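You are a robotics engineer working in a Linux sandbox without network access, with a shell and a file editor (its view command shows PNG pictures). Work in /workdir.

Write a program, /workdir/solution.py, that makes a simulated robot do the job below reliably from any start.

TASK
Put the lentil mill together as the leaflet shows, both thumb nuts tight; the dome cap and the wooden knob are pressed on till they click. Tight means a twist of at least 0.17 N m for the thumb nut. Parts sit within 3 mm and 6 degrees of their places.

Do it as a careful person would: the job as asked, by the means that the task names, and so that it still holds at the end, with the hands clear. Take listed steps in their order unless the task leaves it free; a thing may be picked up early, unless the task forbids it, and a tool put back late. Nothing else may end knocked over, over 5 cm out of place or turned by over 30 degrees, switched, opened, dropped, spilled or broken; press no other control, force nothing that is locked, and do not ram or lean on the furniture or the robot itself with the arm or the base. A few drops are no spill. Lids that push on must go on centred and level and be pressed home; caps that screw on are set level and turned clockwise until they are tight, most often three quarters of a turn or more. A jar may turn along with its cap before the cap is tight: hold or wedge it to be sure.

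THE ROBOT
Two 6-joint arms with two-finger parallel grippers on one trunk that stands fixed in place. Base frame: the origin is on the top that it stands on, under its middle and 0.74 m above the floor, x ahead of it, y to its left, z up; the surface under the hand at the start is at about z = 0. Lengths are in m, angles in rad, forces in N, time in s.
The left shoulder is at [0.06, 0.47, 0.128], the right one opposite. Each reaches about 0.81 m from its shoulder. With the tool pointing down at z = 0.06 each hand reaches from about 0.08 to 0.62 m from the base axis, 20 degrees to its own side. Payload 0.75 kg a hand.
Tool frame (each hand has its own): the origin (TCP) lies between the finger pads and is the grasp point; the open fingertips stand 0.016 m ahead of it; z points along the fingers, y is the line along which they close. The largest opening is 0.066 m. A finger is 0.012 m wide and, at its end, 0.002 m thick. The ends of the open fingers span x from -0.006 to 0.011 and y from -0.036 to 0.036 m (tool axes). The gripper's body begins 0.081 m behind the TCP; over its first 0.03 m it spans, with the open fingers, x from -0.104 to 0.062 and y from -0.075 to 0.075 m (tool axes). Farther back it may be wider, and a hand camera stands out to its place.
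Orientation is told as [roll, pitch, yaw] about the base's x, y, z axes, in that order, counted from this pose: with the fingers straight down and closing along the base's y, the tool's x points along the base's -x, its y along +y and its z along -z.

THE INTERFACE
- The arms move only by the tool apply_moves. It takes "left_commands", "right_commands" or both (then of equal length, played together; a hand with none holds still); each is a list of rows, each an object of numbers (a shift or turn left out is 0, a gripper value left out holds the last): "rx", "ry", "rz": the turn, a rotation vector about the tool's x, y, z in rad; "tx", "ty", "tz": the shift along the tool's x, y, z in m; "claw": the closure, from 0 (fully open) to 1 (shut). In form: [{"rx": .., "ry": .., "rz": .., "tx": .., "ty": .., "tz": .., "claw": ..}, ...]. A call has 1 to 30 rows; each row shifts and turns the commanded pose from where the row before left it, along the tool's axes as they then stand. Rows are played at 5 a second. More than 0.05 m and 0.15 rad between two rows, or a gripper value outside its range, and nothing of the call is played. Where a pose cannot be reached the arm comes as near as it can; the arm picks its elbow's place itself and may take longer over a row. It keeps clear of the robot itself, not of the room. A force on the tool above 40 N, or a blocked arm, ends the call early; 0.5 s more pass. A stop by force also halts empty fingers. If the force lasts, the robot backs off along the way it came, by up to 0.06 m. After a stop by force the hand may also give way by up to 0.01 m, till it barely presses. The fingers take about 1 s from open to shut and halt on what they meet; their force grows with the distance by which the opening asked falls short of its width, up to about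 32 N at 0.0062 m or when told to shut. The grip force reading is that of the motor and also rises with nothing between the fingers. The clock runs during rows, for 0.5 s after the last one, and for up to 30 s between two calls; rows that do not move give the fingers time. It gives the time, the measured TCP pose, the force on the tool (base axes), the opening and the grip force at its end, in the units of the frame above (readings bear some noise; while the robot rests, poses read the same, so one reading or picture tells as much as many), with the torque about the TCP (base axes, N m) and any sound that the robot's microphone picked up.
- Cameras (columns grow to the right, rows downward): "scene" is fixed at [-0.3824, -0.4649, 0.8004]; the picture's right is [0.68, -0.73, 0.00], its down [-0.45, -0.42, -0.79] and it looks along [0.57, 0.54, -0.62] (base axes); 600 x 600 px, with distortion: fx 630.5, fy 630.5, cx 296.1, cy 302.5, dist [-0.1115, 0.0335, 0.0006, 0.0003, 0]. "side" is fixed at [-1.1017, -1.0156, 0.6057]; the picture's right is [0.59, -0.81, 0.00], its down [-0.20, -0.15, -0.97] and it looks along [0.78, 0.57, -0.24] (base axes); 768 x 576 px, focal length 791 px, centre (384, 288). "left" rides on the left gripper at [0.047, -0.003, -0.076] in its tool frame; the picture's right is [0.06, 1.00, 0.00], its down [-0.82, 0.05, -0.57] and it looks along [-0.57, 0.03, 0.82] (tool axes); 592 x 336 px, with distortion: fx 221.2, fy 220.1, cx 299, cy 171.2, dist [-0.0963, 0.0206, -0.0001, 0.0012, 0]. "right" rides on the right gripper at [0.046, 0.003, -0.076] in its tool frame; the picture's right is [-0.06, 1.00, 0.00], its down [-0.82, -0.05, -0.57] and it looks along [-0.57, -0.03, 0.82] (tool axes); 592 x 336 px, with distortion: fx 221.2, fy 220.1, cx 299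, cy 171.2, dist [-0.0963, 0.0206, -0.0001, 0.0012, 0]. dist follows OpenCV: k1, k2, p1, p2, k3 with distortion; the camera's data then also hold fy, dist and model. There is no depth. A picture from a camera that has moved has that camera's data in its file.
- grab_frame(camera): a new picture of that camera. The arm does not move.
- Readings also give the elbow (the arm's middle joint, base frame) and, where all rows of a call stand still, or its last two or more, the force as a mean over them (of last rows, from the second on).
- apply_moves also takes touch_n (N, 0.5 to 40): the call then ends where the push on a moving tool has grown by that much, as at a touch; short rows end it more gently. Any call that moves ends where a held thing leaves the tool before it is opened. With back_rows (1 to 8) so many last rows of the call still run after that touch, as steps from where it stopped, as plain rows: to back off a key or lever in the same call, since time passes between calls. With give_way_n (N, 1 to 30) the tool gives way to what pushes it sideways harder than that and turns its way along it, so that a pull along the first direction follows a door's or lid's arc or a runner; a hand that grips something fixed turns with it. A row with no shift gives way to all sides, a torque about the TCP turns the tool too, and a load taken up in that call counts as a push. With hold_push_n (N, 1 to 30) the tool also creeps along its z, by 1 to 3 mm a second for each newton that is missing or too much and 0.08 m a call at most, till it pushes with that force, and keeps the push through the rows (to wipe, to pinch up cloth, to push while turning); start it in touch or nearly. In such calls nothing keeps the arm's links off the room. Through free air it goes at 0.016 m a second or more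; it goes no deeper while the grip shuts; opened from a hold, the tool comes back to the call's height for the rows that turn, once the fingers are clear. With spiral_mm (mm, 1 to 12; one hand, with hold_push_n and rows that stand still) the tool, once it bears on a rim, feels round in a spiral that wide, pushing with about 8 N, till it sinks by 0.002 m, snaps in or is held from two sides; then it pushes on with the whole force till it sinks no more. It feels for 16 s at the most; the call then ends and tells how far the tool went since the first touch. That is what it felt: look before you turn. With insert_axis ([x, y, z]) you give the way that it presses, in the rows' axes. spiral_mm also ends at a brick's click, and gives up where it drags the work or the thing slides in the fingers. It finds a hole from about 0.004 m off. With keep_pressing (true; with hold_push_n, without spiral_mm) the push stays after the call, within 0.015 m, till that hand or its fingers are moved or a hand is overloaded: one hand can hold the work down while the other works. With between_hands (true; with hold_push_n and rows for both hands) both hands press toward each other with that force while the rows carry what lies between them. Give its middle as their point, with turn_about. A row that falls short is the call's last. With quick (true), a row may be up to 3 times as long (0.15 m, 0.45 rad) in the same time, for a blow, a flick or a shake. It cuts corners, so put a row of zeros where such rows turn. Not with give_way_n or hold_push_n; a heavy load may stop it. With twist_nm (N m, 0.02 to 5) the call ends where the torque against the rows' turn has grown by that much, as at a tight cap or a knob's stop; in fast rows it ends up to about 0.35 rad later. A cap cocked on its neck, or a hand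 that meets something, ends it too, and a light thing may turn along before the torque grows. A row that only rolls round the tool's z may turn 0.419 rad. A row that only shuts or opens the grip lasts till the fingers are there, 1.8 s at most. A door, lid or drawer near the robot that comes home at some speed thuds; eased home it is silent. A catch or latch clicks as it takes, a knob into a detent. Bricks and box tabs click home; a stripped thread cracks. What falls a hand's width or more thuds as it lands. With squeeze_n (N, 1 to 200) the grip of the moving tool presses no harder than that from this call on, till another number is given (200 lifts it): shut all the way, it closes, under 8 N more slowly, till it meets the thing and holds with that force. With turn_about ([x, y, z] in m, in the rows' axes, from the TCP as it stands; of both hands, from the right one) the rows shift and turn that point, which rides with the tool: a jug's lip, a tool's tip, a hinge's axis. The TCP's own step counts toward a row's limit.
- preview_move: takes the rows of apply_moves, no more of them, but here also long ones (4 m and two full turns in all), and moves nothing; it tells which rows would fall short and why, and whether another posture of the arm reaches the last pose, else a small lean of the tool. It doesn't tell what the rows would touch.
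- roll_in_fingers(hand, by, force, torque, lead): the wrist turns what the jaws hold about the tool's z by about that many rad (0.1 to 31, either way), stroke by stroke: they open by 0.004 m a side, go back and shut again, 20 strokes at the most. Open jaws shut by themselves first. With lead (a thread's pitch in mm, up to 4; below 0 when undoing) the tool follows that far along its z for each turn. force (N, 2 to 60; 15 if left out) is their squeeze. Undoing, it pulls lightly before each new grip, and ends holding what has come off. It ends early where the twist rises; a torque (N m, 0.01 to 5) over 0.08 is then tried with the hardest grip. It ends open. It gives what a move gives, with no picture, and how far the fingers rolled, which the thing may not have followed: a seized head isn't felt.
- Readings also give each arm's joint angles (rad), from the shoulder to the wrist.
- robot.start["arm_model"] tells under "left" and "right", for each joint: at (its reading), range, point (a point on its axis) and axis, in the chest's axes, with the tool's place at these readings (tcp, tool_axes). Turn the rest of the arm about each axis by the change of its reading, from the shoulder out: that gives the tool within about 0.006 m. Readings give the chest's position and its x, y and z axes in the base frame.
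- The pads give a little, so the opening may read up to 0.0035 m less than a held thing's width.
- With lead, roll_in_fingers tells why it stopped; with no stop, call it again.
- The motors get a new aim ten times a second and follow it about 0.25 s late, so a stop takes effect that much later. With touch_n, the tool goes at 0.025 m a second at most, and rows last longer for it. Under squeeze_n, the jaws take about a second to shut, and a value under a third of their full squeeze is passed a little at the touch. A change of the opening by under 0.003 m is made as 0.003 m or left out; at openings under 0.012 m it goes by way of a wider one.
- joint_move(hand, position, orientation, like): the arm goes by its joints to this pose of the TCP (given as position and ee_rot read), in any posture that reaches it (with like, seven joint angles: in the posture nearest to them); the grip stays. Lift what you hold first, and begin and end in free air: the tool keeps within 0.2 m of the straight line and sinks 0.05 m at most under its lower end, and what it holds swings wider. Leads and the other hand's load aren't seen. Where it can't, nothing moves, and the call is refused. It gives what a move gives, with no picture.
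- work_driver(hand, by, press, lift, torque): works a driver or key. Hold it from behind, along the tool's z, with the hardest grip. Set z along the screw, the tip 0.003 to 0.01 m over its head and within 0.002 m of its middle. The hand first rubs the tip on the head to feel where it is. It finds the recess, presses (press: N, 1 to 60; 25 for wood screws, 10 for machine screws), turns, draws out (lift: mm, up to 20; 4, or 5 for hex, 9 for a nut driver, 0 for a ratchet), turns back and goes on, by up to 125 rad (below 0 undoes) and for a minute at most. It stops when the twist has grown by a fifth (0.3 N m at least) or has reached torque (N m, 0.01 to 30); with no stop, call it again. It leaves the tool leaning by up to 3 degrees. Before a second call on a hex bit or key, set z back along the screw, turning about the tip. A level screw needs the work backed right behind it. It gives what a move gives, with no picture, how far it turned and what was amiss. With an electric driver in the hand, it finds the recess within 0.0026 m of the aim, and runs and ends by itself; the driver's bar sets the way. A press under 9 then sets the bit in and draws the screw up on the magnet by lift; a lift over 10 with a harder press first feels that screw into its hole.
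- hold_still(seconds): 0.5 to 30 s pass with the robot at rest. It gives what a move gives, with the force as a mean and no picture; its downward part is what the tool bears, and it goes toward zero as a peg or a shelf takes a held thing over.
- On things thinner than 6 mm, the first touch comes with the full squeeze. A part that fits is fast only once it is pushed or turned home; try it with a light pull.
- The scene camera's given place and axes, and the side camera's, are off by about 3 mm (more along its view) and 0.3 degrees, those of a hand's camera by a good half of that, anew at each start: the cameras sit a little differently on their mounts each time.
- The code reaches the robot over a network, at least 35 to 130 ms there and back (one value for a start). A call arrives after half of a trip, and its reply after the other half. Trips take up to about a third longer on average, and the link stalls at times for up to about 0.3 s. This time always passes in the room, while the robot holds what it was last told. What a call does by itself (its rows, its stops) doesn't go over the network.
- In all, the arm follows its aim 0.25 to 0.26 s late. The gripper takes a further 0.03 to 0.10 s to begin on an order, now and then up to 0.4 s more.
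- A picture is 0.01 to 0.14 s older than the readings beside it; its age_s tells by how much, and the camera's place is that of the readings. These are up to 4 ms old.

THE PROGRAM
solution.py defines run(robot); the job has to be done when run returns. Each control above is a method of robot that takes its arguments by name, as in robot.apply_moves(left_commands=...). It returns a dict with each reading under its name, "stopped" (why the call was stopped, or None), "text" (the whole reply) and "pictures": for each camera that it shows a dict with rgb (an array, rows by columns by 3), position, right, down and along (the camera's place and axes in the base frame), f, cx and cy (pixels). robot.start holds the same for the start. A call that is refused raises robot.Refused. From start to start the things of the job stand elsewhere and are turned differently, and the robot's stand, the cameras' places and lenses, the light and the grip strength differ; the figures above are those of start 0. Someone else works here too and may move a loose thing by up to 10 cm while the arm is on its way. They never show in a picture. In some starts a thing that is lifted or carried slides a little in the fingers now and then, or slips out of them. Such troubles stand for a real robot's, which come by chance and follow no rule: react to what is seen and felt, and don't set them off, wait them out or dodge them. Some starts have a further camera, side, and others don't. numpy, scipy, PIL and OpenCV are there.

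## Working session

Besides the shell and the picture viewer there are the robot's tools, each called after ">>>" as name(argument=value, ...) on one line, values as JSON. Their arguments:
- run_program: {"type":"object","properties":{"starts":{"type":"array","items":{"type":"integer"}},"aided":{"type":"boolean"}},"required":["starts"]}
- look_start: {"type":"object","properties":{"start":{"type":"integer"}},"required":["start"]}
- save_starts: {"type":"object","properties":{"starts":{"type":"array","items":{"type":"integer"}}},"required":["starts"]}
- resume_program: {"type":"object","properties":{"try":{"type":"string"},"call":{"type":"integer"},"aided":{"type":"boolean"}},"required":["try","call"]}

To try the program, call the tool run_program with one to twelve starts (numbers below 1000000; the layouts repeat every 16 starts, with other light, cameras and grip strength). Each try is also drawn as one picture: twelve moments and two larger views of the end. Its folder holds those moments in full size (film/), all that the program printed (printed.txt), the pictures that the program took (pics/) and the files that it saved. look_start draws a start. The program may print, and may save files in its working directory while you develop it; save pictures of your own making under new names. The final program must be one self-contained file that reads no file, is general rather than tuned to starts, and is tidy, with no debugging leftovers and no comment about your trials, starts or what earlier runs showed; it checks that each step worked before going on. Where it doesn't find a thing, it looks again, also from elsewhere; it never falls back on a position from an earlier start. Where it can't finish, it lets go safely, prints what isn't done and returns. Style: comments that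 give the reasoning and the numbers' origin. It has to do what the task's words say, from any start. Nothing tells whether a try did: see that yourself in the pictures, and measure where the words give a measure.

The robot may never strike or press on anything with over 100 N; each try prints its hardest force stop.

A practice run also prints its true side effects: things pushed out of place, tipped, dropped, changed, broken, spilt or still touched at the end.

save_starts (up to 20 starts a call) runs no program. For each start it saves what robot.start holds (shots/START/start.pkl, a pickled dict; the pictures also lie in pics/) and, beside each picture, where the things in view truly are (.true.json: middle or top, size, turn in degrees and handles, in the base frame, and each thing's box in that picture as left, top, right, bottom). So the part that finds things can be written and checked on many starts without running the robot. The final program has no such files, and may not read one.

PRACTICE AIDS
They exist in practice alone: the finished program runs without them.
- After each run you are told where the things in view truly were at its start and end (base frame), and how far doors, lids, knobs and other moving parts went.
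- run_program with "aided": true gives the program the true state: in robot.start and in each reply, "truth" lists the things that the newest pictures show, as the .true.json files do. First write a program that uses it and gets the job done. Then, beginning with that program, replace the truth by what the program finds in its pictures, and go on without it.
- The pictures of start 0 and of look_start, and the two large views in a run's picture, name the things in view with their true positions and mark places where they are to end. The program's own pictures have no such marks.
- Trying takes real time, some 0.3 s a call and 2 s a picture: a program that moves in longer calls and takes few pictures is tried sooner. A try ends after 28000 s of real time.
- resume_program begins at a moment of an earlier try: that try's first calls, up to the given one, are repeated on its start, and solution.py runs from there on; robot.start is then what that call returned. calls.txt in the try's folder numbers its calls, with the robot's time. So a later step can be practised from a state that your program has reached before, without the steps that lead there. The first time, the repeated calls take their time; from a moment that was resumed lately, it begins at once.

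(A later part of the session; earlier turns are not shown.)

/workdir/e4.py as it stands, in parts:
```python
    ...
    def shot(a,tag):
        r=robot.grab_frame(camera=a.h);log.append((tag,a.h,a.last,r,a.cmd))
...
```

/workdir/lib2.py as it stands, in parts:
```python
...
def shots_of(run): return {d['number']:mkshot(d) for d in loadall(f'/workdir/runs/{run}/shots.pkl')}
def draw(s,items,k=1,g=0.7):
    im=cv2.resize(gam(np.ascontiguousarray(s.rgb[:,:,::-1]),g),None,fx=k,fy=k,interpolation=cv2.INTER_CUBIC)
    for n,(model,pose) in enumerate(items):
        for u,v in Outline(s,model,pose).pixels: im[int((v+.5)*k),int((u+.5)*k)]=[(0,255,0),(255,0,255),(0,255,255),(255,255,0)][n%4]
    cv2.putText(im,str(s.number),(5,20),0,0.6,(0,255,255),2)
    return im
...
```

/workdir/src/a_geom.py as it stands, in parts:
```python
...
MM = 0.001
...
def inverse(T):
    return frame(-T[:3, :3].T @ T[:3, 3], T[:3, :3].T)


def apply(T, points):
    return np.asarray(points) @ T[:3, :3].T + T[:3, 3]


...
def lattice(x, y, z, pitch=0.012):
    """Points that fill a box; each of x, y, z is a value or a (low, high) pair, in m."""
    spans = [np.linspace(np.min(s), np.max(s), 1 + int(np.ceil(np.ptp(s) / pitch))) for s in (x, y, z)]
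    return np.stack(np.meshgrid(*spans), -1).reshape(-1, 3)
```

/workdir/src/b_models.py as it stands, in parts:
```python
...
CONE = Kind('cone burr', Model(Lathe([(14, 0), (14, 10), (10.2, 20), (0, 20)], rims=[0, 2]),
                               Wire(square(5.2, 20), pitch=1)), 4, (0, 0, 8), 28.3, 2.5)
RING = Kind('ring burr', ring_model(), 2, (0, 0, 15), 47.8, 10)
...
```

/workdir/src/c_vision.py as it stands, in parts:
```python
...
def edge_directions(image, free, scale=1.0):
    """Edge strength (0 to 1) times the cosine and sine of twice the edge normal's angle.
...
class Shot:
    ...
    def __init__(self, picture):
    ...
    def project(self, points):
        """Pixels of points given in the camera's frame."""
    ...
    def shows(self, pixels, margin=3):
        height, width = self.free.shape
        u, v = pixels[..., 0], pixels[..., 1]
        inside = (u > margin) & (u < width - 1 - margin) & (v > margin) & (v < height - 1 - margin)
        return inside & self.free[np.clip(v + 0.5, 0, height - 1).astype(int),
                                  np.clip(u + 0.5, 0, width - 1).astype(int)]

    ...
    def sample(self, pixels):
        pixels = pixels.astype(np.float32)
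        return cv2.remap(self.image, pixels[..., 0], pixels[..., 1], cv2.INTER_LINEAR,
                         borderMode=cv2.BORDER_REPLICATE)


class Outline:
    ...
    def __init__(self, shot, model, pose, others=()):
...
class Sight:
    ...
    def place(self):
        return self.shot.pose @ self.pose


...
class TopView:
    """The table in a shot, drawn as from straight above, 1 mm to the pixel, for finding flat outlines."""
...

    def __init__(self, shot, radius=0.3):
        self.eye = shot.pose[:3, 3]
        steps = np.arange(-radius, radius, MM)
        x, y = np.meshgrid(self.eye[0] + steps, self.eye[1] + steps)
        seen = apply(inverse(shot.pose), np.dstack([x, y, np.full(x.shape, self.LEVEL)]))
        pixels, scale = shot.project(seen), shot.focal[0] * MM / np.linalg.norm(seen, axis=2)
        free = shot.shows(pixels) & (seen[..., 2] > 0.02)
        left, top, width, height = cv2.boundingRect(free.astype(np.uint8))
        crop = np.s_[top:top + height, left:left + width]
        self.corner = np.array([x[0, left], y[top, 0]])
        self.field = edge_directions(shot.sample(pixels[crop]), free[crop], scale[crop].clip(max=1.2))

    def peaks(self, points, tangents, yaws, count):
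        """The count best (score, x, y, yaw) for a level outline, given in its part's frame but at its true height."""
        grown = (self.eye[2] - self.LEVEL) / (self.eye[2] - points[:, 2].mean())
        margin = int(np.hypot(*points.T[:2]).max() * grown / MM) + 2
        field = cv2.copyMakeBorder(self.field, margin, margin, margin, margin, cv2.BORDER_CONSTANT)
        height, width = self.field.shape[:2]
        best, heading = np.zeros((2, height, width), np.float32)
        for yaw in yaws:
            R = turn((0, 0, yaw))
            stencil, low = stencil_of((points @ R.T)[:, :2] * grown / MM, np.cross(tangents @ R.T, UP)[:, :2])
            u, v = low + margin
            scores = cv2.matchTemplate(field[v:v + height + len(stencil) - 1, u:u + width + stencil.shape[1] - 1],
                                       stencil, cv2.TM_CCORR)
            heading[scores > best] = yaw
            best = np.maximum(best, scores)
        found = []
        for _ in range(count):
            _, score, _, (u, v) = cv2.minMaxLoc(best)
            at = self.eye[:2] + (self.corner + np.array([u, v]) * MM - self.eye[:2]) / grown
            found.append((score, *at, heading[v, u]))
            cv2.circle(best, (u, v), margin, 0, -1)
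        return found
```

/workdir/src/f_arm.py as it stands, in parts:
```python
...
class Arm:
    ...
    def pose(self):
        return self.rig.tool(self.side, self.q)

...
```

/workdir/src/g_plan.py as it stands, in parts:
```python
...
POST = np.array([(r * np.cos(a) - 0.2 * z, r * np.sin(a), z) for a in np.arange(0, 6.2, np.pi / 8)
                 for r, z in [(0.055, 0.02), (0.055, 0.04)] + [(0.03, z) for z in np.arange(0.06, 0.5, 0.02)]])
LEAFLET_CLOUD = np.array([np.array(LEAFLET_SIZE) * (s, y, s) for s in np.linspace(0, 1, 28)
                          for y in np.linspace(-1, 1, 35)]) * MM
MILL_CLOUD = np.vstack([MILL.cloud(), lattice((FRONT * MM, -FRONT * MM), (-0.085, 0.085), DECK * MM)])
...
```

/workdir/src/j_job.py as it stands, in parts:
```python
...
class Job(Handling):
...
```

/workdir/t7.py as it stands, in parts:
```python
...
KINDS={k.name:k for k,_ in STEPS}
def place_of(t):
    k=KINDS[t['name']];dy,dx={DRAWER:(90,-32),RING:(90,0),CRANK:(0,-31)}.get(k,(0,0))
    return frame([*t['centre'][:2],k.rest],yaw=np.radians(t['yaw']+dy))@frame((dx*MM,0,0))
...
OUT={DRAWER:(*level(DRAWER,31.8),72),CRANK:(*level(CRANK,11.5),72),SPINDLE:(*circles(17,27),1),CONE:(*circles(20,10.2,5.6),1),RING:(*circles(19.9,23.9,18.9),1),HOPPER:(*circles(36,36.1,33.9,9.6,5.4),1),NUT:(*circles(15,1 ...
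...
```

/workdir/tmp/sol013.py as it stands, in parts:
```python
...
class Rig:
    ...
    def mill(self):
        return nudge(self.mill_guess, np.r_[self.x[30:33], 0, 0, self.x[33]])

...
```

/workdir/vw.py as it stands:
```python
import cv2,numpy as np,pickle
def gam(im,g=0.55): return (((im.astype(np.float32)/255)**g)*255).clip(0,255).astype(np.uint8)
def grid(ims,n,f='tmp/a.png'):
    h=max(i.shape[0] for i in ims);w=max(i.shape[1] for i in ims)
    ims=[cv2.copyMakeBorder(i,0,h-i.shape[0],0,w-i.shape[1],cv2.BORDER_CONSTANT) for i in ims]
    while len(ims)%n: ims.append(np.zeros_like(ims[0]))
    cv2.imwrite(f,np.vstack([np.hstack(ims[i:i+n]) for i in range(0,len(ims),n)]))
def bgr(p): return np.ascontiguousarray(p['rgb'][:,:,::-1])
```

```bash
cd /workdir && cat src/j_job.py lib2.py
```

```text
# ----------------------------------------------------------------------------
# The job
# ----------------------------------------------------------------------------

SPINDLE_TOP = BEARING + 96
# For each part: how high over its seat it must arrive to clear what it goes onto, and the heights
# over its seat at which it meets a close fit (mm).
WAYS_IN = {SPINDLE: (32, (12,)),
           CONE: (86, (78, 66.3, 16)),
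           RING: (86, (8,)),
           HOPPER: (66, (31.8, 20.1, 14.8)),
           NUT: (11.3, (11.3,)),
           COLLAR: (30, (22, 10.3)),
           CRANK: (19.7, (11.7,)),
           CAP: (8, (8,)),
           KNOB: (13.3, (13.3,))}
# The point of a part that meets its counterpart first (mm above its origin).
MOUTHS = {SPINDLE: -12, HOPPER: 26.2}
NUT_PITCH, NUT_TURNS = 0.001, 6   # from the thread's start to the seat
TIGHT = 0.17   # N m
WRIST_END = 2.95   # rad; its range ends at 3.14
LEAN_COST = 3.0   # strain per rad of the hand's lean


def clicked(sounds):
    return any(word in sounds for word in ('snap', 'click'))


class Job(Handling):

    # ---- planning

    def seat_strain(self, arm, part, place, grip, clutter):
        kind = part.kind
        if kind is DRAWER:
            return max(self.strain(arm, place @ frame((x, 0, 0)) @ grip, FULL_OPENING, clutter, 0.04)
                       for x in (-0.095, -0.04))
        return self.strain(arm, place @ grip, kind.width + 0.008, clutter, WAYS_IN[kind][0] * MM + 0.015)

    def best_grip(self, arm, part, start, end, turns, end_strain, clutter, known):
        """The best (strain, grip, place) to carry a part from start to end, there turned by one of turns.

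        known keeps the strains at the start from call to call.
        """
        best = (np.inf, None, None)
        for pitch in PITCHES[:1] if part.kind is NUT and end_strain == self.seat_strain else PITCHES:
            if best[0] < LEAN_COST * abs(pitch) + 0.2:
                break
            at_end = {}
            for spin in spins_of(part.kind):
                if (pitch, spin) not in known:
                    grip = grip_pose(part.kind, spin, pitch)
                    known[pitch, spin] = LEAN_COST * abs(pitch) + self.take_strain(arm, part, start, grip, clutter), grip
                strain, grip = known[pitch, spin]
                for t in turns if strain < best[0] else ():
                    place = end @ frame(yaw=t)
                    key = round(wrap(spin + t + 1e-6), 3), 0 if part.kind.spins is None else spin
                    if key not in at_end:
                        at_end[key] = end_strain(arm, part, place, grip, clutter)
                    best = min(best, (strain + at_end[key], grip, place), key=lambda plan: plan[0])
        return best

    def plan(self, arm, part, start, seat, more=()):
        """The best (strain, grip, place) to bring a part from start to its seat; more is what will be in the way."""
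        return self.best_grip(arm, part, start, self.rig.mill @ seat, part.kind.turns(), self.seat_strain,
                              self.clutter([part], more), {})

    def spots(self, part, lane):
        """Free places on the table, those nearest to the middle between the arms first."""
        clutter = self.clutter([part], [lane])
        tree = cKDTree(clutter[clutter[:, 2] < 0.13, :2])
        places = lattice((0.14, 0.46), (-0.12, 0.42), 0.0, 0.02)
        spare = tree.query(places[:, :2])[0] - np.hypot(*part.kind.cloud.T[:2]).max()
        cost = np.linalg.norm(places - (0.22, 0.04, 0), axis=1) - 2 * np.minimum(spare, 0.05)
        spots = []
        for index in np.argsort(cost):
            if spare[index] > 0.012 and all(np.linalg.norm(places[index] - spot) > 0.035 for spot in spots):
                spots.append(places[index])
        return spots

    def plan_shift(self, part, seat, more=(), lane=np.zeros((0, 3))):
        """The best (strain, arm, grip, place) to carry a part to where the left hand can take it on from."""
        clutter, known, best = self.clutter([part]), {self.left: {}, self.right: {}}, (np.inf,)
        for number, spot in enumerate(self.spots(part, lane)[:25]):
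            if best[0] < 1 + 0.3 * number:
                break
            for arm in known:
                strain, grip, place = self.best_grip(arm, part, part.place, frame(spot), np.arange(12) * np.pi / 6,
                                                     self.take_strain, clutter, known[arm])
                if strain < best[0]:
                    strain += self.plan(self.left, part, place, seat, more)[0]
                    best = min(best, (strain, arm, grip, place), key=lambda plan: plan[0])
        return best

    def shift(self, part, plan):
        _, arm, grip, place = plan
        log('  shift', arm.side, plan[0], place[:2, 3] * 1e3)  # DEV
        self.make_way(arm)
        self.take(arm, part, grip)
        self.set_down(arm, place)

    # ---- fitting

    def take_aim(self, arm, seat):
        """Looks at the held part and the mill together; gives the part's place."""
        shot = arm.look()
        held = self.sight_held(shot, arm, (0.001, 0.0005, 0.0005), (0.005, 0.008, 0.03))
        if held.score > 0.3:
            arm.grip = self.rig.mount(arm.side) @ held.pose
        mill = Sight(shot, MILL, inverse(shot.pose) @ self.rig.mill, belief(shot, 0.0005, 0.002),
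                     others=self.screens(shot, None, arm))
        log_sight('aim', arm.held, mill, shot, gap(mill.place, self.rig.mill) * 1e3)  # DEV
        base = mill.place if mill.score > 0.35 else self.rig.mill
        if arm.held.kind is KNOB:
            # The crank turns freely and has some play: its pin is where the picture shows it.
            crank = next(part for part in self.parts if part.kind is CRANK)
            nominal = base @ dict(STEPS)[CRANK]
            sight = Sight(shot, CRANK.model, inverse(shot.pose) @ crank.place,
                          belief(shot, 0.0005, (0.03, 0.005, 0.1)), inverse(shot.pose) @ nominal,
                          self.screens(shot, crank, arm))
            log_sight('crank', crank, sight, shot, gap(sight.place, nominal) * 1e3)  # DEV
            if sight.score > 0.35:
                crank.place = sight.place
            seat = inverse(base) @ frame((crank.place @ inverse(dict(STEPS)[CRANK]) @ seat)[:3, 3], (base @ seat)[:3, :3])
        return base @ seat

    def height(self, arm, place):
        """How far the held part is above its place."""
        return (arm.pose @ arm.grip)[2, 3] - place[2, 3]

    def wiggle(self, arm, place, below, twist):
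        """Feels for the way in till the held part has sunk to below; a keyed part is also tried turned by twist."""
        for attempt, turned in enumerate((0, twist, -twist)):
            level = self.height(arm, place)
            if level < below:
                return True
            if attempt:
                over = lifted(place, level + 0.002) @ frame(yaw=turned) @ inverse(arm.grip)
                arm.glide(lifted(arm.pose, 0.002), speed=0.02)
                arm.glide(over, speed=0.02)
                arm.dip(self.height(arm, place) - level + 0.002)
            if self.height(arm, place) > below:
                arm.feel(6, 4 + attempt)
            log('   wiggle', attempt, gap(arm.pose @ arm.grip, place) * 1e3, arm.force)  # DEV
        return self.height(arm, place) < below

    def lower(self, arm, seat):
        """Brings the held part over its seat and through its close fits."""
        kind = arm.held.kind
        over, gates = WAYS_IN[kind]
        self.travel(arm, lifted(self.rig.mill @ seat, over * MM + 0.012) @ inverse(arm.grip))
        place = self.take_aim(arm, seat)
        # The last look and the fine setting are made in free air, just over the first thing it could touch.
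        free = {CONE: 86, HOPPER: 39.8, COLLAR: 30, CRANK: 19.7}.get(kind, gates[0]) * MM + 0.003
        arm.glide(lifted(place, free) @ inverse(arm.grip), rest=2)
        place = self.take_aim(arm, seat)
        mouth = apply(arm.grip, (0, 0, MOUTHS.get(kind, 0) * MM))
        arm.poise(lifted(place, gates[0] * MM) @ inverse(arm.grip), mouth, free - gates[0] * MM, 0.7 * MM)
        log('   over', gap(arm.pose @ arm.grip, place) * 1e3)  # DEV
        arm.dip(self.height(arm, place) - gates[0] * MM + 0.005)
        log('   dipped', gap(arm.pose @ arm.grip, place) * 1e3, arm.force, sound(arm))  # DEV
        return place

    def slide_on(self, arm, seat):
        kind = arm.held.kind
        place = self.lower(arm, seat)
        twist = {CONE: 0.08, HOPPER: 0.02, CRANK: 0.06, RING: 0.05}.get(kind, 0.0)
        for number, gate in enumerate(np.array(WAYS_IN[kind][1] + (0,)) * MM):
            if number:
                arm.glide(lifted(place, gate - 0.005 if gate else -0.003) @ inverse(arm.grip), speed=0.025,
                          start=lifted(place, self.height(arm, place)) @ inverse(arm.grip))
                log('   gate', gate * 1e3, gap(arm.pose @ arm.grip, place) * 1e3, arm.force, sound(arm))  # DEV
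            if not self.wiggle(arm, place, gate - 0.002 if gate else 0.0015, twist):
                self.take_aim(arm, seat)  # DEV
                raise Trouble('the %s does not go on' % kind.name)
        self.take_aim(arm, seat)  # DEV
        self.release(arm, place)

    def release(self, arm, place):
        part = arm.held
        tips = apply(arm.pose, FINGER_TIP)[:, 2].min()
        top = max([place[2, 3] + part.kind.height] + [p.cloud[:, 2].max() for p in self.parts if p.state == 'fitted'
                                                      and np.linalg.norm(p.place[:2, 3] - place[:2, 3]) < 0.04])
        self.let_go(arm, 'fitted', top - tips + 0.01)
        part.place = place

    def slide_in(self, arm, seat):
        """The drawer: its back end is set on the plinth's ledge and slid in; the rest is done by its knob."""
        part = arm.held
        place = self.rig.mill @ seat
        self.travel(arm, self.drawer_pose(arm, place, (-0.095, 0, 0.02)))
        place = self.take_aim(arm, seat)
        arm.glide(self.drawer_pose(arm, place, (-0.0915, 0, 0.007)), speed=0.03, rest=2)
        place = self.take_aim(arm, seat)
        arm.poise(self.drawer_pose(arm, place, (-0.0915, 0, 0.001)), apply(arm.grip, (0.087, 0, 0)), 0.006, 1.0 * MM)
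        arm.dip(arm.pose[2, 3] - self.drawer_pose(arm, place, (-0.0915, 0, 0.0005))[2, 3])
        log('   on ledge', gap(arm.pose @ arm.grip, place) * 1e3, arm.force, tell(arm))  # DEV
        if self.feed(arm, place, -0.041, 0.0035) < -0.055:
            raise Trouble('the drawer does not go in')
        self.let_go(arm, 'fitted', 0.035, play=0.01)
        heading = 0.0 if (inverse(place) @ arm.pose)[0, 0] < 0 else np.pi
        part.place = place @ frame(((inverse(place) @ part.place)[0, 3], 0, 0))
        on_knob = part.place @ frame((-0.021, 0, 0.028), hand_axes(heading)) @ frame((-0.002, 0, 0))
        arm.glide(lifted(on_knob, 0.03), width=0.03)
        arm.glide(on_knob)
        arm.fingers(0.0)
        log('   on knob', gap(arm.pose, on_knob) * 1e3, arm.opening * 1e3)  # DEV
        shot = arm.look()
        arm.held, arm.grip, part.state = part, inverse(shot.tool) @ part.place, 'held'
        arm.grip = self.rig.mount(arm.side) @ self.sight_held(shot, arm, (0.003, 0.002, 0.0007), 0.01).pose
        if self.feed(arm, place, 0.0, 0.0015) < -0.0025:
            raise Trouble('the drawer does not go home')
        log('   home', tell(arm))  # DEV
        arm.relax()
        arm.fingers(0.027)
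        arm.held, part.state, part.place = None, 'fitted', place
        arm.glide(nudge(arm.pose, np.r_[-0.008 * place[:3, 0] + 0.07 * UP, 0, 0, 0]))

    def drawer_pose(self, arm, place, offset):
        """The tool's pose for the drawer at offset from its place.

        The opening is only 2 mm higher than the drawer. So it goes in with its back end 3 mm low, which
        then surely lies on the ledge (it turns in the fingers as need be), and is levelled once inside.
        """
        pivot = frame(DRAWER.hold)
        pitch = np.interp(offset[0], (-0.08, -0.055), (0.045, 0.005))
        return place @ frame(offset) @ pivot @ frame(R=turn((0, pitch, 0))) @ inverse(arm.grip @ pivot)

    def feed(self, arm, place, end, tolerance):
        """Slides the held drawer on toward end, step by step, steering it along; gives how far it came.

        Its front is kept 1.2 mm high: else its back end would rise against the spindle's bearing.
        """
        track = np.array([0, 0, 0.0012])
        steer, sideways = track.copy(), [0.0018, -0.0018, 0.0032, -0.0032, 0.0]

        def where():
            return apply(inverse(place) @ arm.pose @ arm.grip, DRAWER.hold) - DRAWER.hold

        def slide(x):
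            arm.glide(self.drawer_pose(arm, place, steer + (x, 0, 0)), speed=0.025,
                      start=self.drawer_pose(arm, place, steer + (where()[0], 0, 0)))

        while True:
            before = where()[0]
            last = end - before < 0.016
            slide(end + (0.007 if end == 0 else 0.003) if last else before + 0.013)
            at = where()
            log('   fed', at * 1e3, steer * 1e3, arm.force)  # DEV
            stuck = last or at[0] - before < 0.005
            if stuck and (at[0] > end - tolerance or not sideways):
                return at[0]
            steer[1:] += 0.6 * (track - at)[1:]
            if stuck:
                log('   jam', tell(arm))  # DEV
                slide(at[0] - 0.006)
                # At the opening it has met one of the sides; farther in, the bearing.
                change = sideways.pop(0) - track[1]
                change = np.array([0, change, 0] if at[0] < -0.08 else [0, 0, 0.0007])
                track, steer = track + change, steer + change
            steer = steer.clip(track - 0.003, track + 0.003)

    def regrip(self, arm, place, level):
        """Lets go of the nut, turns the hand back above it, and grips it again on the stud's axis.

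        Gives the twist that the empty wrist's own friction reads as.
        """
        arm.fingers(NUT.width + 0.006)
        arm.dip(-0.011, 0.03)
        arm.anchor()
        arm.roll(-WRIST_END * arm.chain.senses[5])
        friction = -arm.twist
        tool = lifted(frame(place[:3, 3]) @ grip_pose(NUT, yaw_of(arm.pose @ frame(R=HAND_DOWN)), 0.0), level)
        arm.poise(tool, (0, 0, 0.012), 0.011, 1.2 * MM)
        arm.dip(arm.pose[2, 3] - tool[2, 3], 0.03)
        log('   regrip', friction, arm.miss(tool, (0, 0, 0.012)) * 1e3, gap(tool, arm.pose)[3:] * 1e3)  # DEV
        arm.fingers(0.0)
        arm.grip = inverse(arm.pose) @ lifted(place, level)
        return friction

    def tighten(self, arm, friction):
        """Turns on in small steps till the nut takes well over TIGHT; gives the most that it took."""
        twists = [0.0]
        for _ in range(18):
            arm.roll(arm.aim_q[5] + 0.04 * arm.chain.senses[5], twist_nm=1.0)
            twists.append(arm.twist - friction)
            # Readings scatter by 0.03 N m, so two in a row count. The pads slip at about 0.35 N m.
            if np.mean(twists[-2:]) > 0.28 or arm.reply['stopped']:
                break
        log('   tighten', friction, ' '.join('%.2f' % t for t in twists), brief(arm))  # DEV
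        return np.convolve(twists, (0.5, 0.5)).max()

    def screw_on(self, arm, seat):
        place = self.lower(arm, seat)
        if not self.wiggle(arm, place, 0.009, 0.0):
            raise Trouble('the nut does not go onto its stud')
        clockwise, turns, frictions = arm.chain.senses[5], 0.0, []
        for _ in range(14):
            # Quick as far as the thread is sure to run free, then slowly, so that the stop comes gently.
            start, free = arm.q[5] * clockwise, (NUT_TURNS - 0.3 - turns) * 2 * np.pi
            for end, step in ((min(WRIST_END, start + free), 0.4), (WRIST_END, 0.12)):
                if end > arm.q[5] * clockwise + 0.05 and not arm.reply['stopped']:
                    arm.roll(end * clockwise, step, twist_nm=0.08)
            turns += (arm.q[5] * clockwise - start) / (2 * np.pi)
            stopped = arm.reply['stopped']
            log('   rolled', turns, arm.twist, arm.force, arm.opening * 1e3, brief(arm))  # DEV
            frictions.append(self.regrip(arm, place, max(0.0, NUT_TURNS - turns) * NUT_PITCH))
            if stopped and self.tighten(arm, np.median(frictions)) > TIGHT + 0.06:
                self.take_aim(arm, seat)  # DEV
                return self.release(arm, place)
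        raise Trouble('the nut does not get tight')

    def press_on(self, arm, seat):
        """The cap slides on freely, and clicks under a push of some 10 N."""
        arm.heard = ''
        place = self.lower(arm, seat)
        for push in (8, 14, 20, 26):
            arm.feel(push, 4)
            log('   pressed', push, gap(arm.pose @ arm.grip, place) * 1e3, arm.force, arm.heard, tell(arm))  # DEV
            if clicked(arm.heard):
                return self.release(arm, place)
        raise Trouble('the cap does not click')

    def set_knob(self, arm, seat):
        """Only slides the knob onto its pin: pushed from above, the crank would prise the cap off."""
        knob, place = arm.held, self.lower(arm, seat)
        arm.glide(lifted(place, 0.003) @ inverse(arm.grip), speed=0.02)
        log('   knob on', gap(arm.pose @ arm.grip, place) * 1e3, arm.force, arm.heard, tell(arm))  # DEV
        self.release(arm, place)
        checkpoint(self, 'pinch', seat=seat)  # DEV
        self.pinch_knob(knob, seat)

    def pinch_knob(self, knob, seat):
        """The right hand, held level, presses the knob home: one finger on it, one under the crank."""
        arm = self.right
        self.make_way(arm)
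        middle = (KNOB.height - 0.0115) / 2 * UP   # between the knob's top and the crank's underside
        ahead = unit((knob.place[:3, 3] - arm.chain.shoulder) * (1, 1, 0))
        R = np.array([np.cross(UP, ahead), UP, ahead]).T

        def tool(back, up=0.0):
            return frame(knob.place[:3, 3] + middle - R @ (0.002, -up, 0.007 + back), R)

        def aim_from(back):
            """Sights the knob, and gives the shift that would turn the crank to its place."""
            arm.glide(tool(back), speed=0.08, rest=2)
            shot = arm.look()
            self.sight_mill(shot, arm)
            sight = seek(shot, KNOB.model, [knob.place], belief(shot, (0.004, 0.001, 0.003), 0.02), 10,
                         self.screens(shot, knob))
            log_sight('loose', knob, sight, shot, sight and gap(sight.place, knob.place) * 1e3)  # DEV
            if not sight or sight.score < 0.33:
                raise Trouble('the knob is not on the crank')
            knob.place = upright(sight.place)
            return self.rig.mill[:3, 0] * (seat - inverse(self.rig.mill) @ knob.place)[0, 3]

        high = arm.need(tool(0.06, 0.11))
        ready = self.cruising(arm, high)
        self.travel(arm, ready, 0.056)
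        arm.anchor(high)
        arm.heard = ''
        aim_from(0.055)
        for _ in range(4):
            swing = aim_from(0.025)
            if clicked(arm.heard) and np.linalg.norm(swing) < 0.003:
                break
            arm.arrive(tool(0.0), -0.006 * ahead)
            arm.fingers(0.0)
            log('   pinched', arm.opening * 1e3, swing * 1e3, arm.heard, tell(arm))  # DEV
            if np.linalg.norm(swing) > 0.002:
                arm.glide(nudge(arm.pose, np.r_[swing, 0, 0, 0]), speed=0.01)
                knob.place = nudge(knob.place, np.r_[swing, 0, 0, 0])
            arm.relax()
            arm.fingers(0.056)
        arm.glide(tool(0.055))
        log('   back', arm.heard, tell(arm))  # DEV
        arm.glide(tool(0.06, 0.11), speed=0.08)
        arm.anchor(ready)
        if not clicked(arm.heard):
            raise Trouble('the knob does not click')

    def lane(self):
        """The table that the drawer and the fingers on its sides pass over."""
        return apply(self.rig.mill, lattice((-0.175, -0.062), (-0.042, 0.042), 0.0, 0.006))

    def clear_lane(self):
        lane = self.lane()
        for part in self.parts:
            if part.kind is not DRAWER and cKDTree(lane[:, :2]).query(part.cloud[:, :2])[0].min() < 0.006:
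                plan = self.plan_shift(part, next(seat for kind, seat in STEPS if kind is part.kind), lane=lane)
                if plan[0] == np.inf:
                    raise Trouble('the %s lies in the way of the drawer' % part.kind.name)
                self.shift(part, plan)

    def step(self, kind, seat):
        if kind is DRAWER:
            self.clear_lane()
        part = min((p for p in self.parts if p.kind is kind and p.state == 'loose'),
                   key=lambda p: np.linalg.norm(p.place[:3, 3] - self.left.chain.shoulder))
        log('STEP', kind.name, part.place[:2, 3] * 1e3, self.left.reply['time'])  # DEV
        strain, grip, place = self.plan(self.left, part, part.place, seat)
        if kind is not SPINDLE and strain > 1.2:
            detour = self.plan_shift(part, seat)
            if detour[0] + 0.5 < strain:
                self.shift(part, detour)
                strain, grip, place = self.plan(self.left, part, part.place, seat)
        if grip is None:
            raise Trouble('no grip suits the %s' % kind.name)
        log('  plan', strain, [np.degrees(Rotation.from_matrix((p @ grip)[:3, :3] @ HAND_DOWN).as_euler('xyz'))[1:] for p in (part.place, place)])  # DEV
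        self.make_way(self.left)
        self.take(self.left, part, grip)
        fit = {DRAWER: self.slide_in, NUT: self.screw_on, CAP: self.press_on, KNOB: self.set_knob}
        fit.get(kind, self.slide_on)(self.left, inverse(self.rig.mill) @ place)
import pickle,sys,numpy as np,glob
exec(''.join(open(f).read() for f in sorted(glob.glob('/workdir/src/[a-y]_*.py'))))
np.set_printoptions(suppress=True,precision=3,linewidth=200)
def loadall(p):
    o=[]
    with open(p,'rb') as f:
        while 1:
            try:o.append(pickle.load(f))
            except EOFError: return o
st=pickle.load(open('/workdir/shots/0/start.pkl','rb'));ch={s:Chain(st,s) for s in SIDES}
def log(*a): pass
from vw import grid,gam
def mkshot(d):
    s=Shot.__new__(Shot);s.rgb=cv2.imdecode(d['png'],1);s.image=cv2.GaussianBlur(s.rgb.astype(np.float32),(0,0),0.6)
    for k in('focal','centre','dist','pose','side','q','opening','tool','number','truth','tag'): setattr(s,k,d.get(k))
    s.free=np.ones(s.rgb.shape[:2],bool);s.field=None
    if s.side: s.mask_fingers(inverse(s.pose)@s.tool,s.opening)
    return s
def shots_of(run): return {d['number']:mkshot(d) for d in loadall(f'/workdir/runs/{run}/shots.pkl')}
def draw(s,items,k=1,g=0.7):
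    im=cv2.resize(gam(np.ascontiguousarray(s.rgb[:,:,::-1]),g),None,fx=k,fy=k,interpolation=cv2.INTER_CUBIC)
    for n,(model,pose) in enumerate(items):
        for u,v in Outline(s,model,pose).pixels: im[int((v+.5)*k),int((u+.5)*k)]=[(0,255,0),(255,0,255),(0,255,255),(255,255,0)][n%4]
    cv2.putText(im,str(s.number),(5,20),0,0.6,(0,255,255),2)
    return im
MODELS={k.name:k.model for k,_ in STEPS};MODELS['']=MILL
```

View /workdir/start0/pics/000_scene.png

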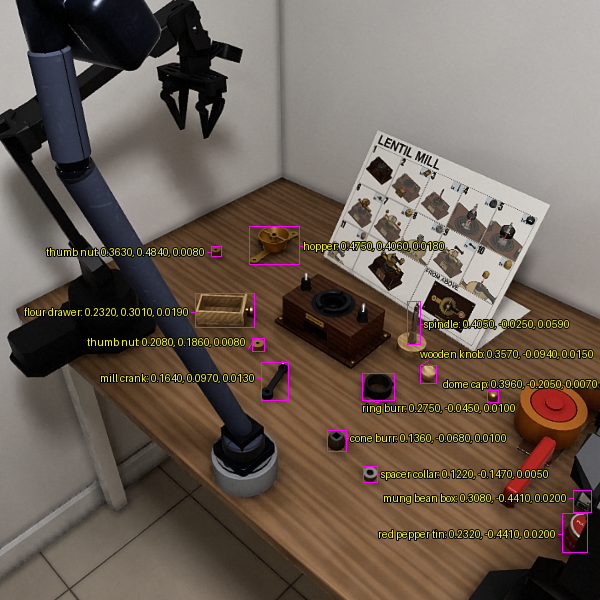

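```bash
cd /workdir && cat t7.py vw.py && ls runs/020_start16 && python3 -c "
exec(open('lib2.py').read())
S=shots_of('020_start17')
T=[s for s in S.values() if s.tag=='tour']
print(len(T),[s.number for s in T]); print(T[0].truth[:3])
ims=[draw(s,[]) for s in T[:12]]
cv2.imwrite('tmp/a.png',grid(ims,3))
"
```

```text
from lib2 import *
import time
KINDS={k.name:k for k,_ in STEPS}
def place_of(t):
    k=KINDS[t['name']];dy,dx={DRAWER:(90,-32),RING:(90,0),CRANK:(0,-31)}.get(k,(0,0))
    return frame([*t['centre'][:2],k.rest],yaw=np.radians(t['yaw']+dy))@frame((dx*MM,0,0))
def circles(z,*radii):
    m=Lathe([(r,z) for r in radii],pitch=1);return m.points,m.tangents
def level(kind,z):
    P,T=kind.model.edges(np.array([0,0,9.]));k=(abs(P[:,2]-z*MM)<0.2*MM)&(np.linalg.norm(T,axis=1)>0.5)&(abs(T[:,2])<0.1)
    return P[k],T[k]
OUT={DRAWER:(*level(DRAWER,31.8),72),CRANK:(*level(CRANK,11.5),72),SPINDLE:(*circles(17,27),1),CONE:(*circles(20,10.2,5.6),1),RING:(*circles(19.9,23.9,18.9),1),HOPPER:(*circles(36,36.1,33.9,9.6,5.4),1),NUT:(*circles(15,11.7,3.1),1),COLLAR:(*circles(9.8,10.55,5.15),1),CAP:(*circles(7,8.5),1),KNOB:(*circles(21,13.4),1)}
if __name__=='__main__':
  S=shots_of(sys.argv[1])
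  for n in range(7,15):
    s=S[n];t0=time.time();tv=TopView(s);line=[];t1=time.time()
    for k,(P,T,ny) in OUT.items():
        pk=tv.peaks(P,T,np.arange(ny)*2*np.pi/ny,4);tr=[place_of(t) for t in s.truth if t['name']==k.name]
        line.append(k.name.split()[-1 if k not in(CONE,RING) else 0][:4]+':'+'/'.join(('*' if any(np.hypot(x-p[0,3],y-p[1,3])<0.007 for p in tr) else '')+'%d'%(sc*100) for sc,x,y,yaw in pk[:3])+('' if tr else '-'))
    print(n,round(t1-t0,2),round(time.time()-t1,2),' '.join(line))
import cv2,numpy as np,pickle
def gam(im,g=0.55): return (((im.astype(np.float32)/255)**g)*255).clip(0,255).astype(np.uint8)
def grid(ims,n,f='tmp/a.png'):
    h=max(i.shape[0] for i in ims);w=max(i.shape[1] for i in ims)
    ims=[cv2.copyMakeBorder(i,0,h-i.shape[0],0,w-i.shape[1],cv2.BORDER_CONSTANT) for i in ims]
    while len(ims)%n: ims.append(np.zeros_like(ims[0]))
    cv2.imwrite(f,np.vstack([np.hstack(ims[i:i+n]) for i in range(0,len(ims),n)]))
def bgr(p): return np.ascontiguousarray(p['rgb'][:,:,::-1])
calls.txt
dev.txt
film
film.png
moves.pkl
pics
printed.txt
rig.pkl
shots.pkl
sights.pkl
solution.py
states.pkl
14 [18, 19, 20, 21, 22, 23, 24, 25, 26, 27, 28, 29, 30, 31]
[{'name': 'flour drawer', 'centre': [0.366, 0.301, 0.019], 'size': [0.066, 0.111, 0.037], 'yaw': -83.0, 'tilt': 0, 'foot_top_z': [0.0, 0.037]}, {'name': 'spindle', 'centre': [0.416, -0.093, 0.059], 'size': [0.016, 0.016, 0.108], 'yaw': -100.0, 'tilt': 0, 'foot_top_z': [0.005, 0.113]}, {'name': 'cone burr', 'centre': [0.396, -0.167, 0.01], 'size': [0.029, 0.029, 0.02], 'yaw': 67.0, 'tilt': 0, 'foot_top_z': [0.0, 0.02]}]Traceback (most recent call last):
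  File "<string>", line 7, in <module>
    cv2.imwrite('tmp/a.png',grid(ims,3))
    ~~~~~~~~~~~^^^^^^^^^^^^^^^^^^^^^^^^^
cv2.error: OpenCV(4.12.0) /io/opencv/modules/imgcodecs/src/loadsave.cpp:1146: error: (-215:Assertion failed) !_img.empty() in function 'imwrite'
```

View /workdir/tmp/a.png

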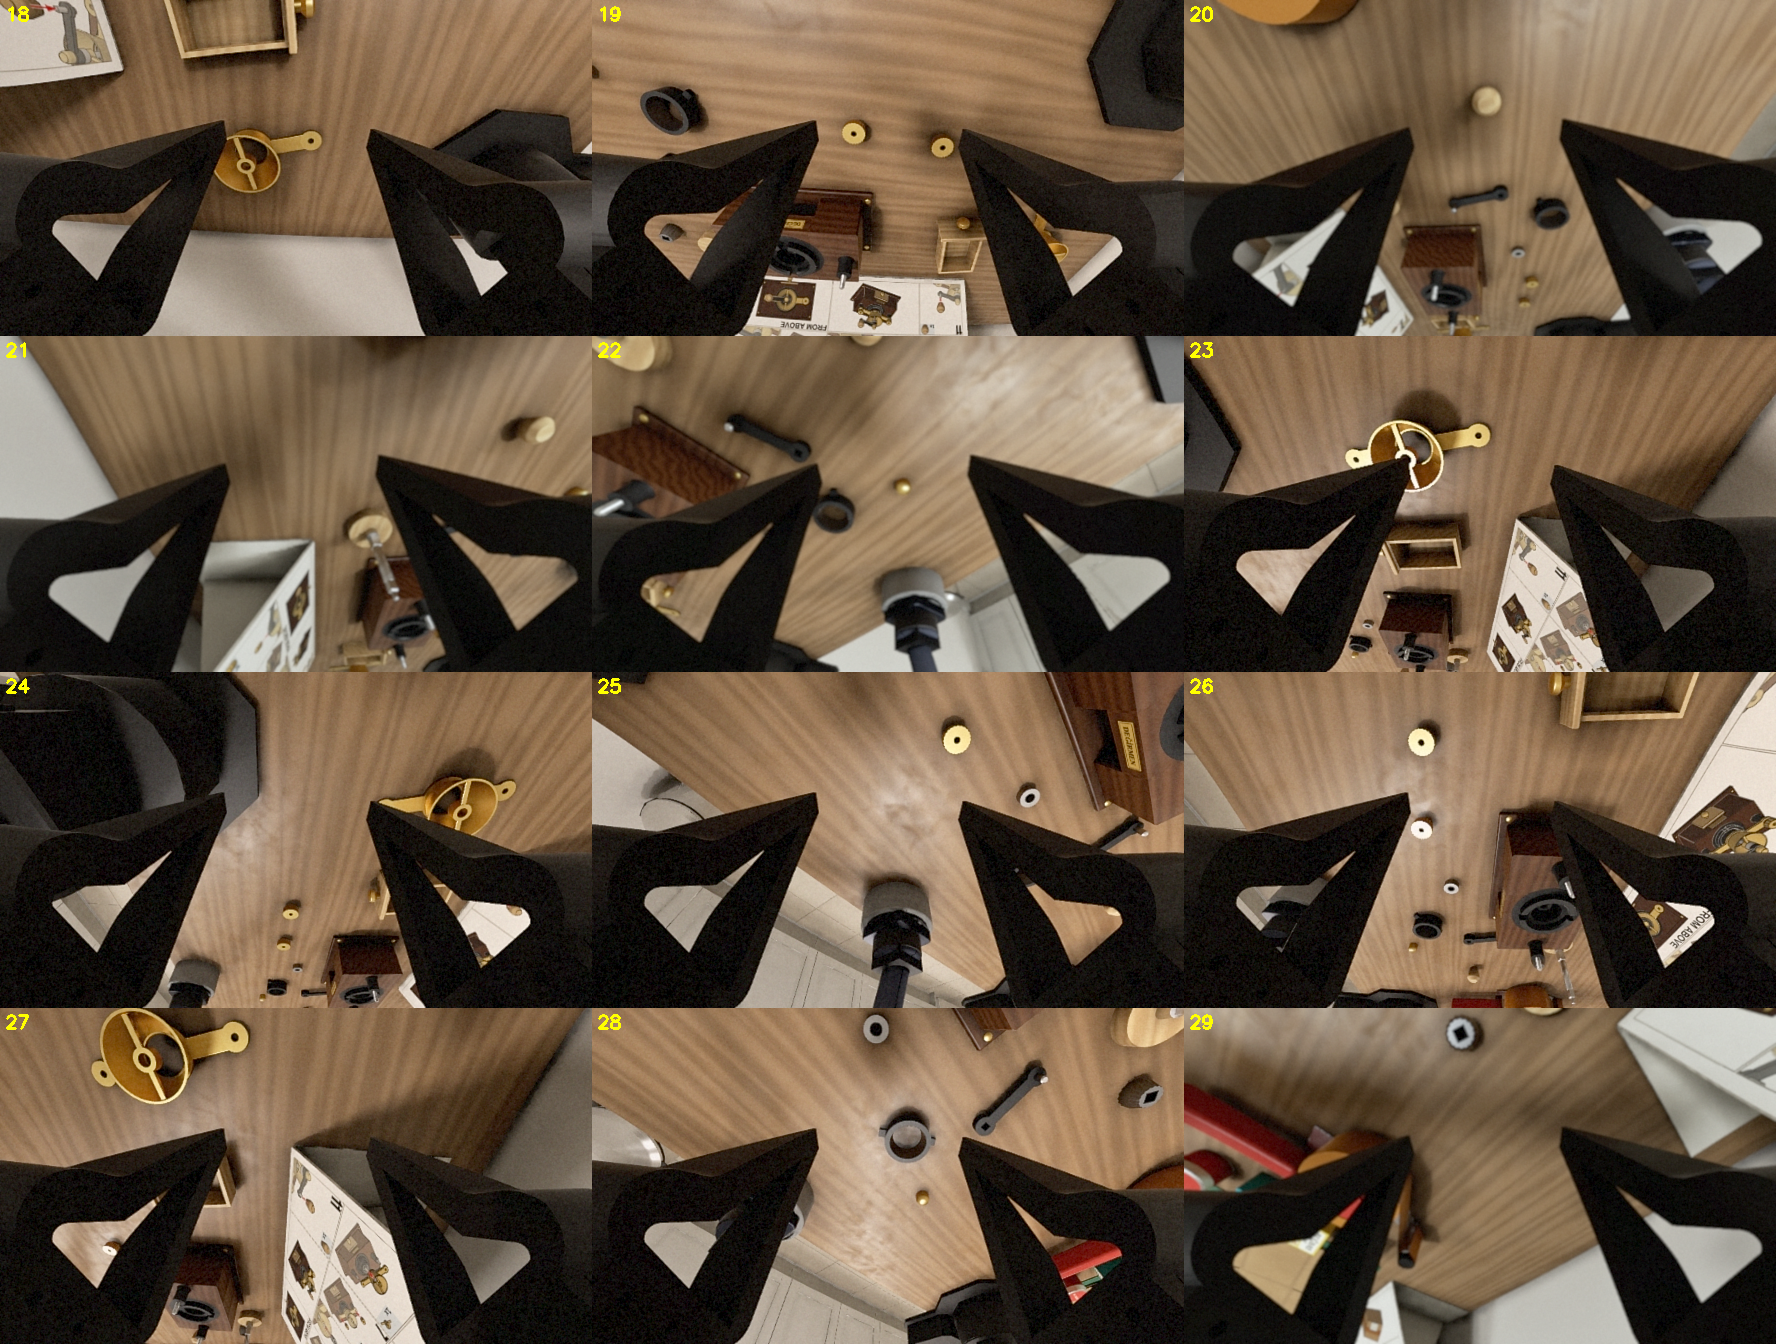

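```bash
cd /workdir && python3 - <<'E'
import re
s=open('src/c_vision.py').read()
old=s[s.index("    def __init__(self, shot, radius=0.3):"):s.index("    def peaks(")]
new='''    def __init__(self, shot, area, blockers):
        """area is the lowest and highest (x, y) to draw; what the hull of each cloud in blockers covers is left out."""
        self.eye = shot.pose[:3, 3]
        self.corner = np.maximum(area[0], self.eye[:2] - 0.25)
        x, y = np.meshgrid(*[np.arange(low, max(low + 0.01, high), MM)
                             for low, high in zip(self.corner, np.minimum(area[1], self.eye[:2] + 0.25))])
        seen = apply(inverse(shot.pose), np.dstack([x, y, np.full(x.shape, self.LEVEL)]))
        pixels, scale = shot.project(seen), shot.focal[0] * MM / np.linalg.norm(seen, axis=2)
        free = (shot.shows(pixels) & (seen[..., 2] > 0.02)).astype(np.uint8)
        for cloud in blockers:
            grown = (self.eye[2] - self.LEVEL) / np.maximum(self.eye[2] - cloud[:, 2:], 0.02)
            shadow = (self.eye[:2] + (cloud[:, :2] - self.eye[:2]) * grown - self.corner) / MM
            cv2.fillConvexPoly(free, cv2.convexHull(np.round(shadow).astype(np.int32)), 0)
        self.field = edge_directions(shot.sample(pixels), cv2.erode(free, np.ones((7, 7))), scale.clip(max=1.2))

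'''
s=s.replace(old,new)
open('src/c_vision.py','w').write(s)
E
cat > t8.py <<'E'
from lib2 import *
import time
from t7 import OUT,place_of,KINDS
def load(run):
    S=shots_of(run);rigd,leaf,start=pickle.load(open(f'runs/{run}/rig.pkl','rb'))
    class Rb: pass
    Rb.start=start
    job=Job(Rb);job.rig.__dict__.update(rigd);job.leaflet=leaf
    T=[s for s in S.values() if s.tag in('mill','tour') and s.number<=max(x.number for x in S.values() if x.tag=='tour')]
    for s in T: job.rig.place(s)
    truth={}
    for s in T:
        for t in s.truth:
            if t['name'] in KINDS: truth[(t['name'],round(t['centre'][0],2),round(t['centre'][1],2))]=(KINDS[t['name']],place_of(t))
    return job,T,list(truth.values())
def blockers(job):
    B=[apply(job.rig.mill,MILL_CLOUD),POST]+[a.chain.shoulder*(1,1,0)+lattice((-0.1,0.1),(-0.1,0.1),(0,0.07),0.2) for a in(job.left,job.right)]
    B.append(apply(job.leaflet,np.vstack([LEAFLET_CLOUD,LEAFLET_CLOUD*(1,1,0)])))
    return B
if __name__=='__main__':
  for run in sys.argv[1:]:
    job,T,truth=load(run);area=((0.0,job.rig.mill[1,3]-0.40),(0.62,job.rig.mill[1,3]+0.5));B=blockers(job)
    res={k:[] for k in OUT};t0=time.time()
    for s in T:
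        tv=TopView(s,area,B)
        for k,(P,Tn,ny) in OUT.items():
            res[k]+=[(*p,s.number) for p in tv.peaks(P,Tn,np.arange(ny)*2*np.pi/ny,3)]
    pickle.dump(res,open(f'tmp/peaks_{run}.pkl','wb'))
    print(run,len(T),len(truth),round(time.time()-t0))
    for k,L in res.items():
        L.sort(reverse=True);o=[]
        for sc,x,y,yaw,n in L[:14]:
            near=min(truth,key=lambda t:np.hypot(x-t[1][0,3],y-t[1][1,3]));d=np.hypot(x-near[1][0,3],y-near[1][1,3])
            on=min(truth,key=lambda t:np.hypot(*(apply(t[1],t[0].cloud)[:,:2]-(x,y)).T).min());d2=np.hypot(*(apply(on[1],on[0].cloud)[:,:2]-(x,y)).T).min()
            o.append(('*' if near[0] is k and d<0.007 else on[0].name.split()[-1 if on[0] not in(CONE,RING) else 0][:2] if d2<0.02 else '?')+'%d'%(sc*100))
        print('  ',k.name[:12].ljust(12),' '.join(o))
E
export OPENBLAS_NUM_THREADS=1; (python3 t8.py 020_start16 020_start18 > tmp/o1.txt &  python3 t8.py 020_start17 020_start19 > tmp/o2.txt; wait); cat tmp/o1.txt tmp/o2.txt
```

```text
020_start16 29 11 79
   flour drawer *69 *56 *53 dr48 dr41 dr39 dr34 dr30 kn28 dr27 ?27 ?25 ?25 ?24
   mill crank   *67 cr64 *58 *56 cr47 *45 dr45 sp44 dr42 sp40 ?40 dr39 ?39 sp39
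   spindle      *77 *75 *74 ri73 *70 *68 *66 ri66 *58 ri52 ri51 ri48 ?44 ri44
   cone burr    co87 co86 co85 *83 *82 co82 ho78 ho76 ho76 *68 *66 *66 cr64 cr60
   ring burr    *77 *76 *75 *75 *60 *58 *53 *52 *41 ?39 co36 ?35 co33 ho31
   hopper       *82 *66 *42 *38 ri26 ?26 ri26 dr26 dr26 ri22 ?22 ?21 kn20 co20
   thumb nut    *87 *86 *85 *84 ho81 *80 *78 co76 co75 co74 co73 ho73 *71 co70
   spacer colla *90 *89 *88 *85 co84 co83 ho76 ho74 ho72 co68 co67 co67 cr66 nu66
   dome cap     *73 co73 co72 kn72 co72 *71 ho70 co69 co69 co69 co68 ho68 ho68 co67
   wooden knob  *82 *80 *78 nu73 kn71 *69 *69 co67 ri66 kn64 nu63 co63 co61 nu61
020_start18 30 11 85
   flour drawer *70 *69 *68 dr64 dr59 dr58 dr55 *50 dr49 dr34 *33 ?33 ?32 ?32
   mill crank   *63 *51 *49 dr48 dr47 dr45 dr45 co45 sp45 dr44 *44 dr42 dr39 sp39
   spindle      *76 *75 *74 *72 *67 ri63 ri57 ri56 ri56 ri53 *52 *51 ri48 ri47
   cone burr    co90 co89 co85 *83 *82 *82 *80 *79 *77 ho75 ho74 *73 *72 *71
   ring burr    *82 *79 *79 *77 *77 *76 *55 ri53 ri50 ri49 ri49 ri44 *44 *43
   hopper       *77 *74 *52 *45 ?35 ?34 dr31 ri30 ri30 ri27 ri27 ?27 ri27 sp26
   thumb nut    *90 *89 *89 co89 *89 *88 *88 co87 *86 *86 *86 *86 *80 ho79
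   spacer colla *92 *92 *88 co83 co81 co81 co80 co78 co77 ho74 *73 nu73 co72 ho71
   dome cap     co75 *74 co74 co73 ho72 co72 co70 co70 co69 co69 co69 ho69 co68 *68
   wooden knob  nu84 *82 nu73 co73 nu73 *73 nu71 nu70 *70 ri68 nu67 nu67 nu67 co62
020_start17 30 11 80
   flour drawer *64 *47 dr40 *38 *35 ri31 dr30 ?29 ?29 ri28 ?28 co28 ri27 ?27
   mill crank   *72 *67 *66 *62 *61 *58 *58 *54 dr45 dr45 *44 dr39 sp38 cr38
   spindle      *78 *76 *75 *71 *71 *70 ri64 ri61 ri57 ri57 ri54 *53 ri53 ri48
   cone burr    co89 co89 co87 co87 co85 co84 co83 *81 co81 ho77 ho76 ho76 *75 *74
   ring burr    *86 *86 *82 *81 *68 *62 *62 *60 ri44 ri41 *40 ri39 ri39 *39
   hopper       *70 *61 *53 *53 ri32 ri30 ri30 dr29 ri28 ri27 ?27 ri26 sp25 sp25
   thumb nut    *86 *86 *85 *85 *84 co83 *83 co81 *81 co80 *75 co75 *72 co70
   spacer colla *91 *91 *89 *89 *89 *87 *86 *84 co82 *78 ho75 co75 ho74 ho73
   dome cap     ca75 ho74 co73 co72 ho71 co71 co70 co69 ho69 co68 dr68 co68 co68 co67
   wooden knob  *86 *83 *75 nu70 nu67 co65 co65 kn65 nu62 nu60 co60 co59 co57 ho56
020_start19 30 11 85
   flour drawer *79 dr64 *56 *53 dr49 dr39 dr36 dr36 ?28 ?28 cr28 ho28 cr27 dr26
   mill crank   *71 *67 *66 *64 *59 *42 ho40 dr40 *39 dr38 sp38 dr38 ho36 ho35
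   spindle      *80 *77 *75 *72 ri63 *57 ri54 *53 *46 *45 ho45 *42 ho42 ho41
   cone burr    co88 co86 co86 *82 *82 *82 *80 *79 ho78 ho77 *77 ho77 ho76 *76
   ring burr    *74 *67 ho37 *37 ho33 nu31 dr31 nu31 ?31 dr30 sp30 dr30 sp29 dr29
   hopper       *83 *78 *73 *49 *35 dr34 sp25 ri23 sp23 dr21 dr21 ri20 dr20 dr20
   thumb nut    *91 *91 *89 *89 *89 *89 *89 *89 *88 *87 *86 *85 *84 co84
   spacer colla *91 *90 *88 co84 co83 co82 co81 co80 nu79 co77 co77 ho76 ho76 nu75
   dome cap     ho77 ho75 co74 co74 ho73 co73 co73 co71 co71 co71 co71 co70 co69 *69
   wooden knob  nu93 *85 nu84 *83 nu82 nu82 nu79 nu71 *70 *68 nu67 nu66 co66 kn65
```

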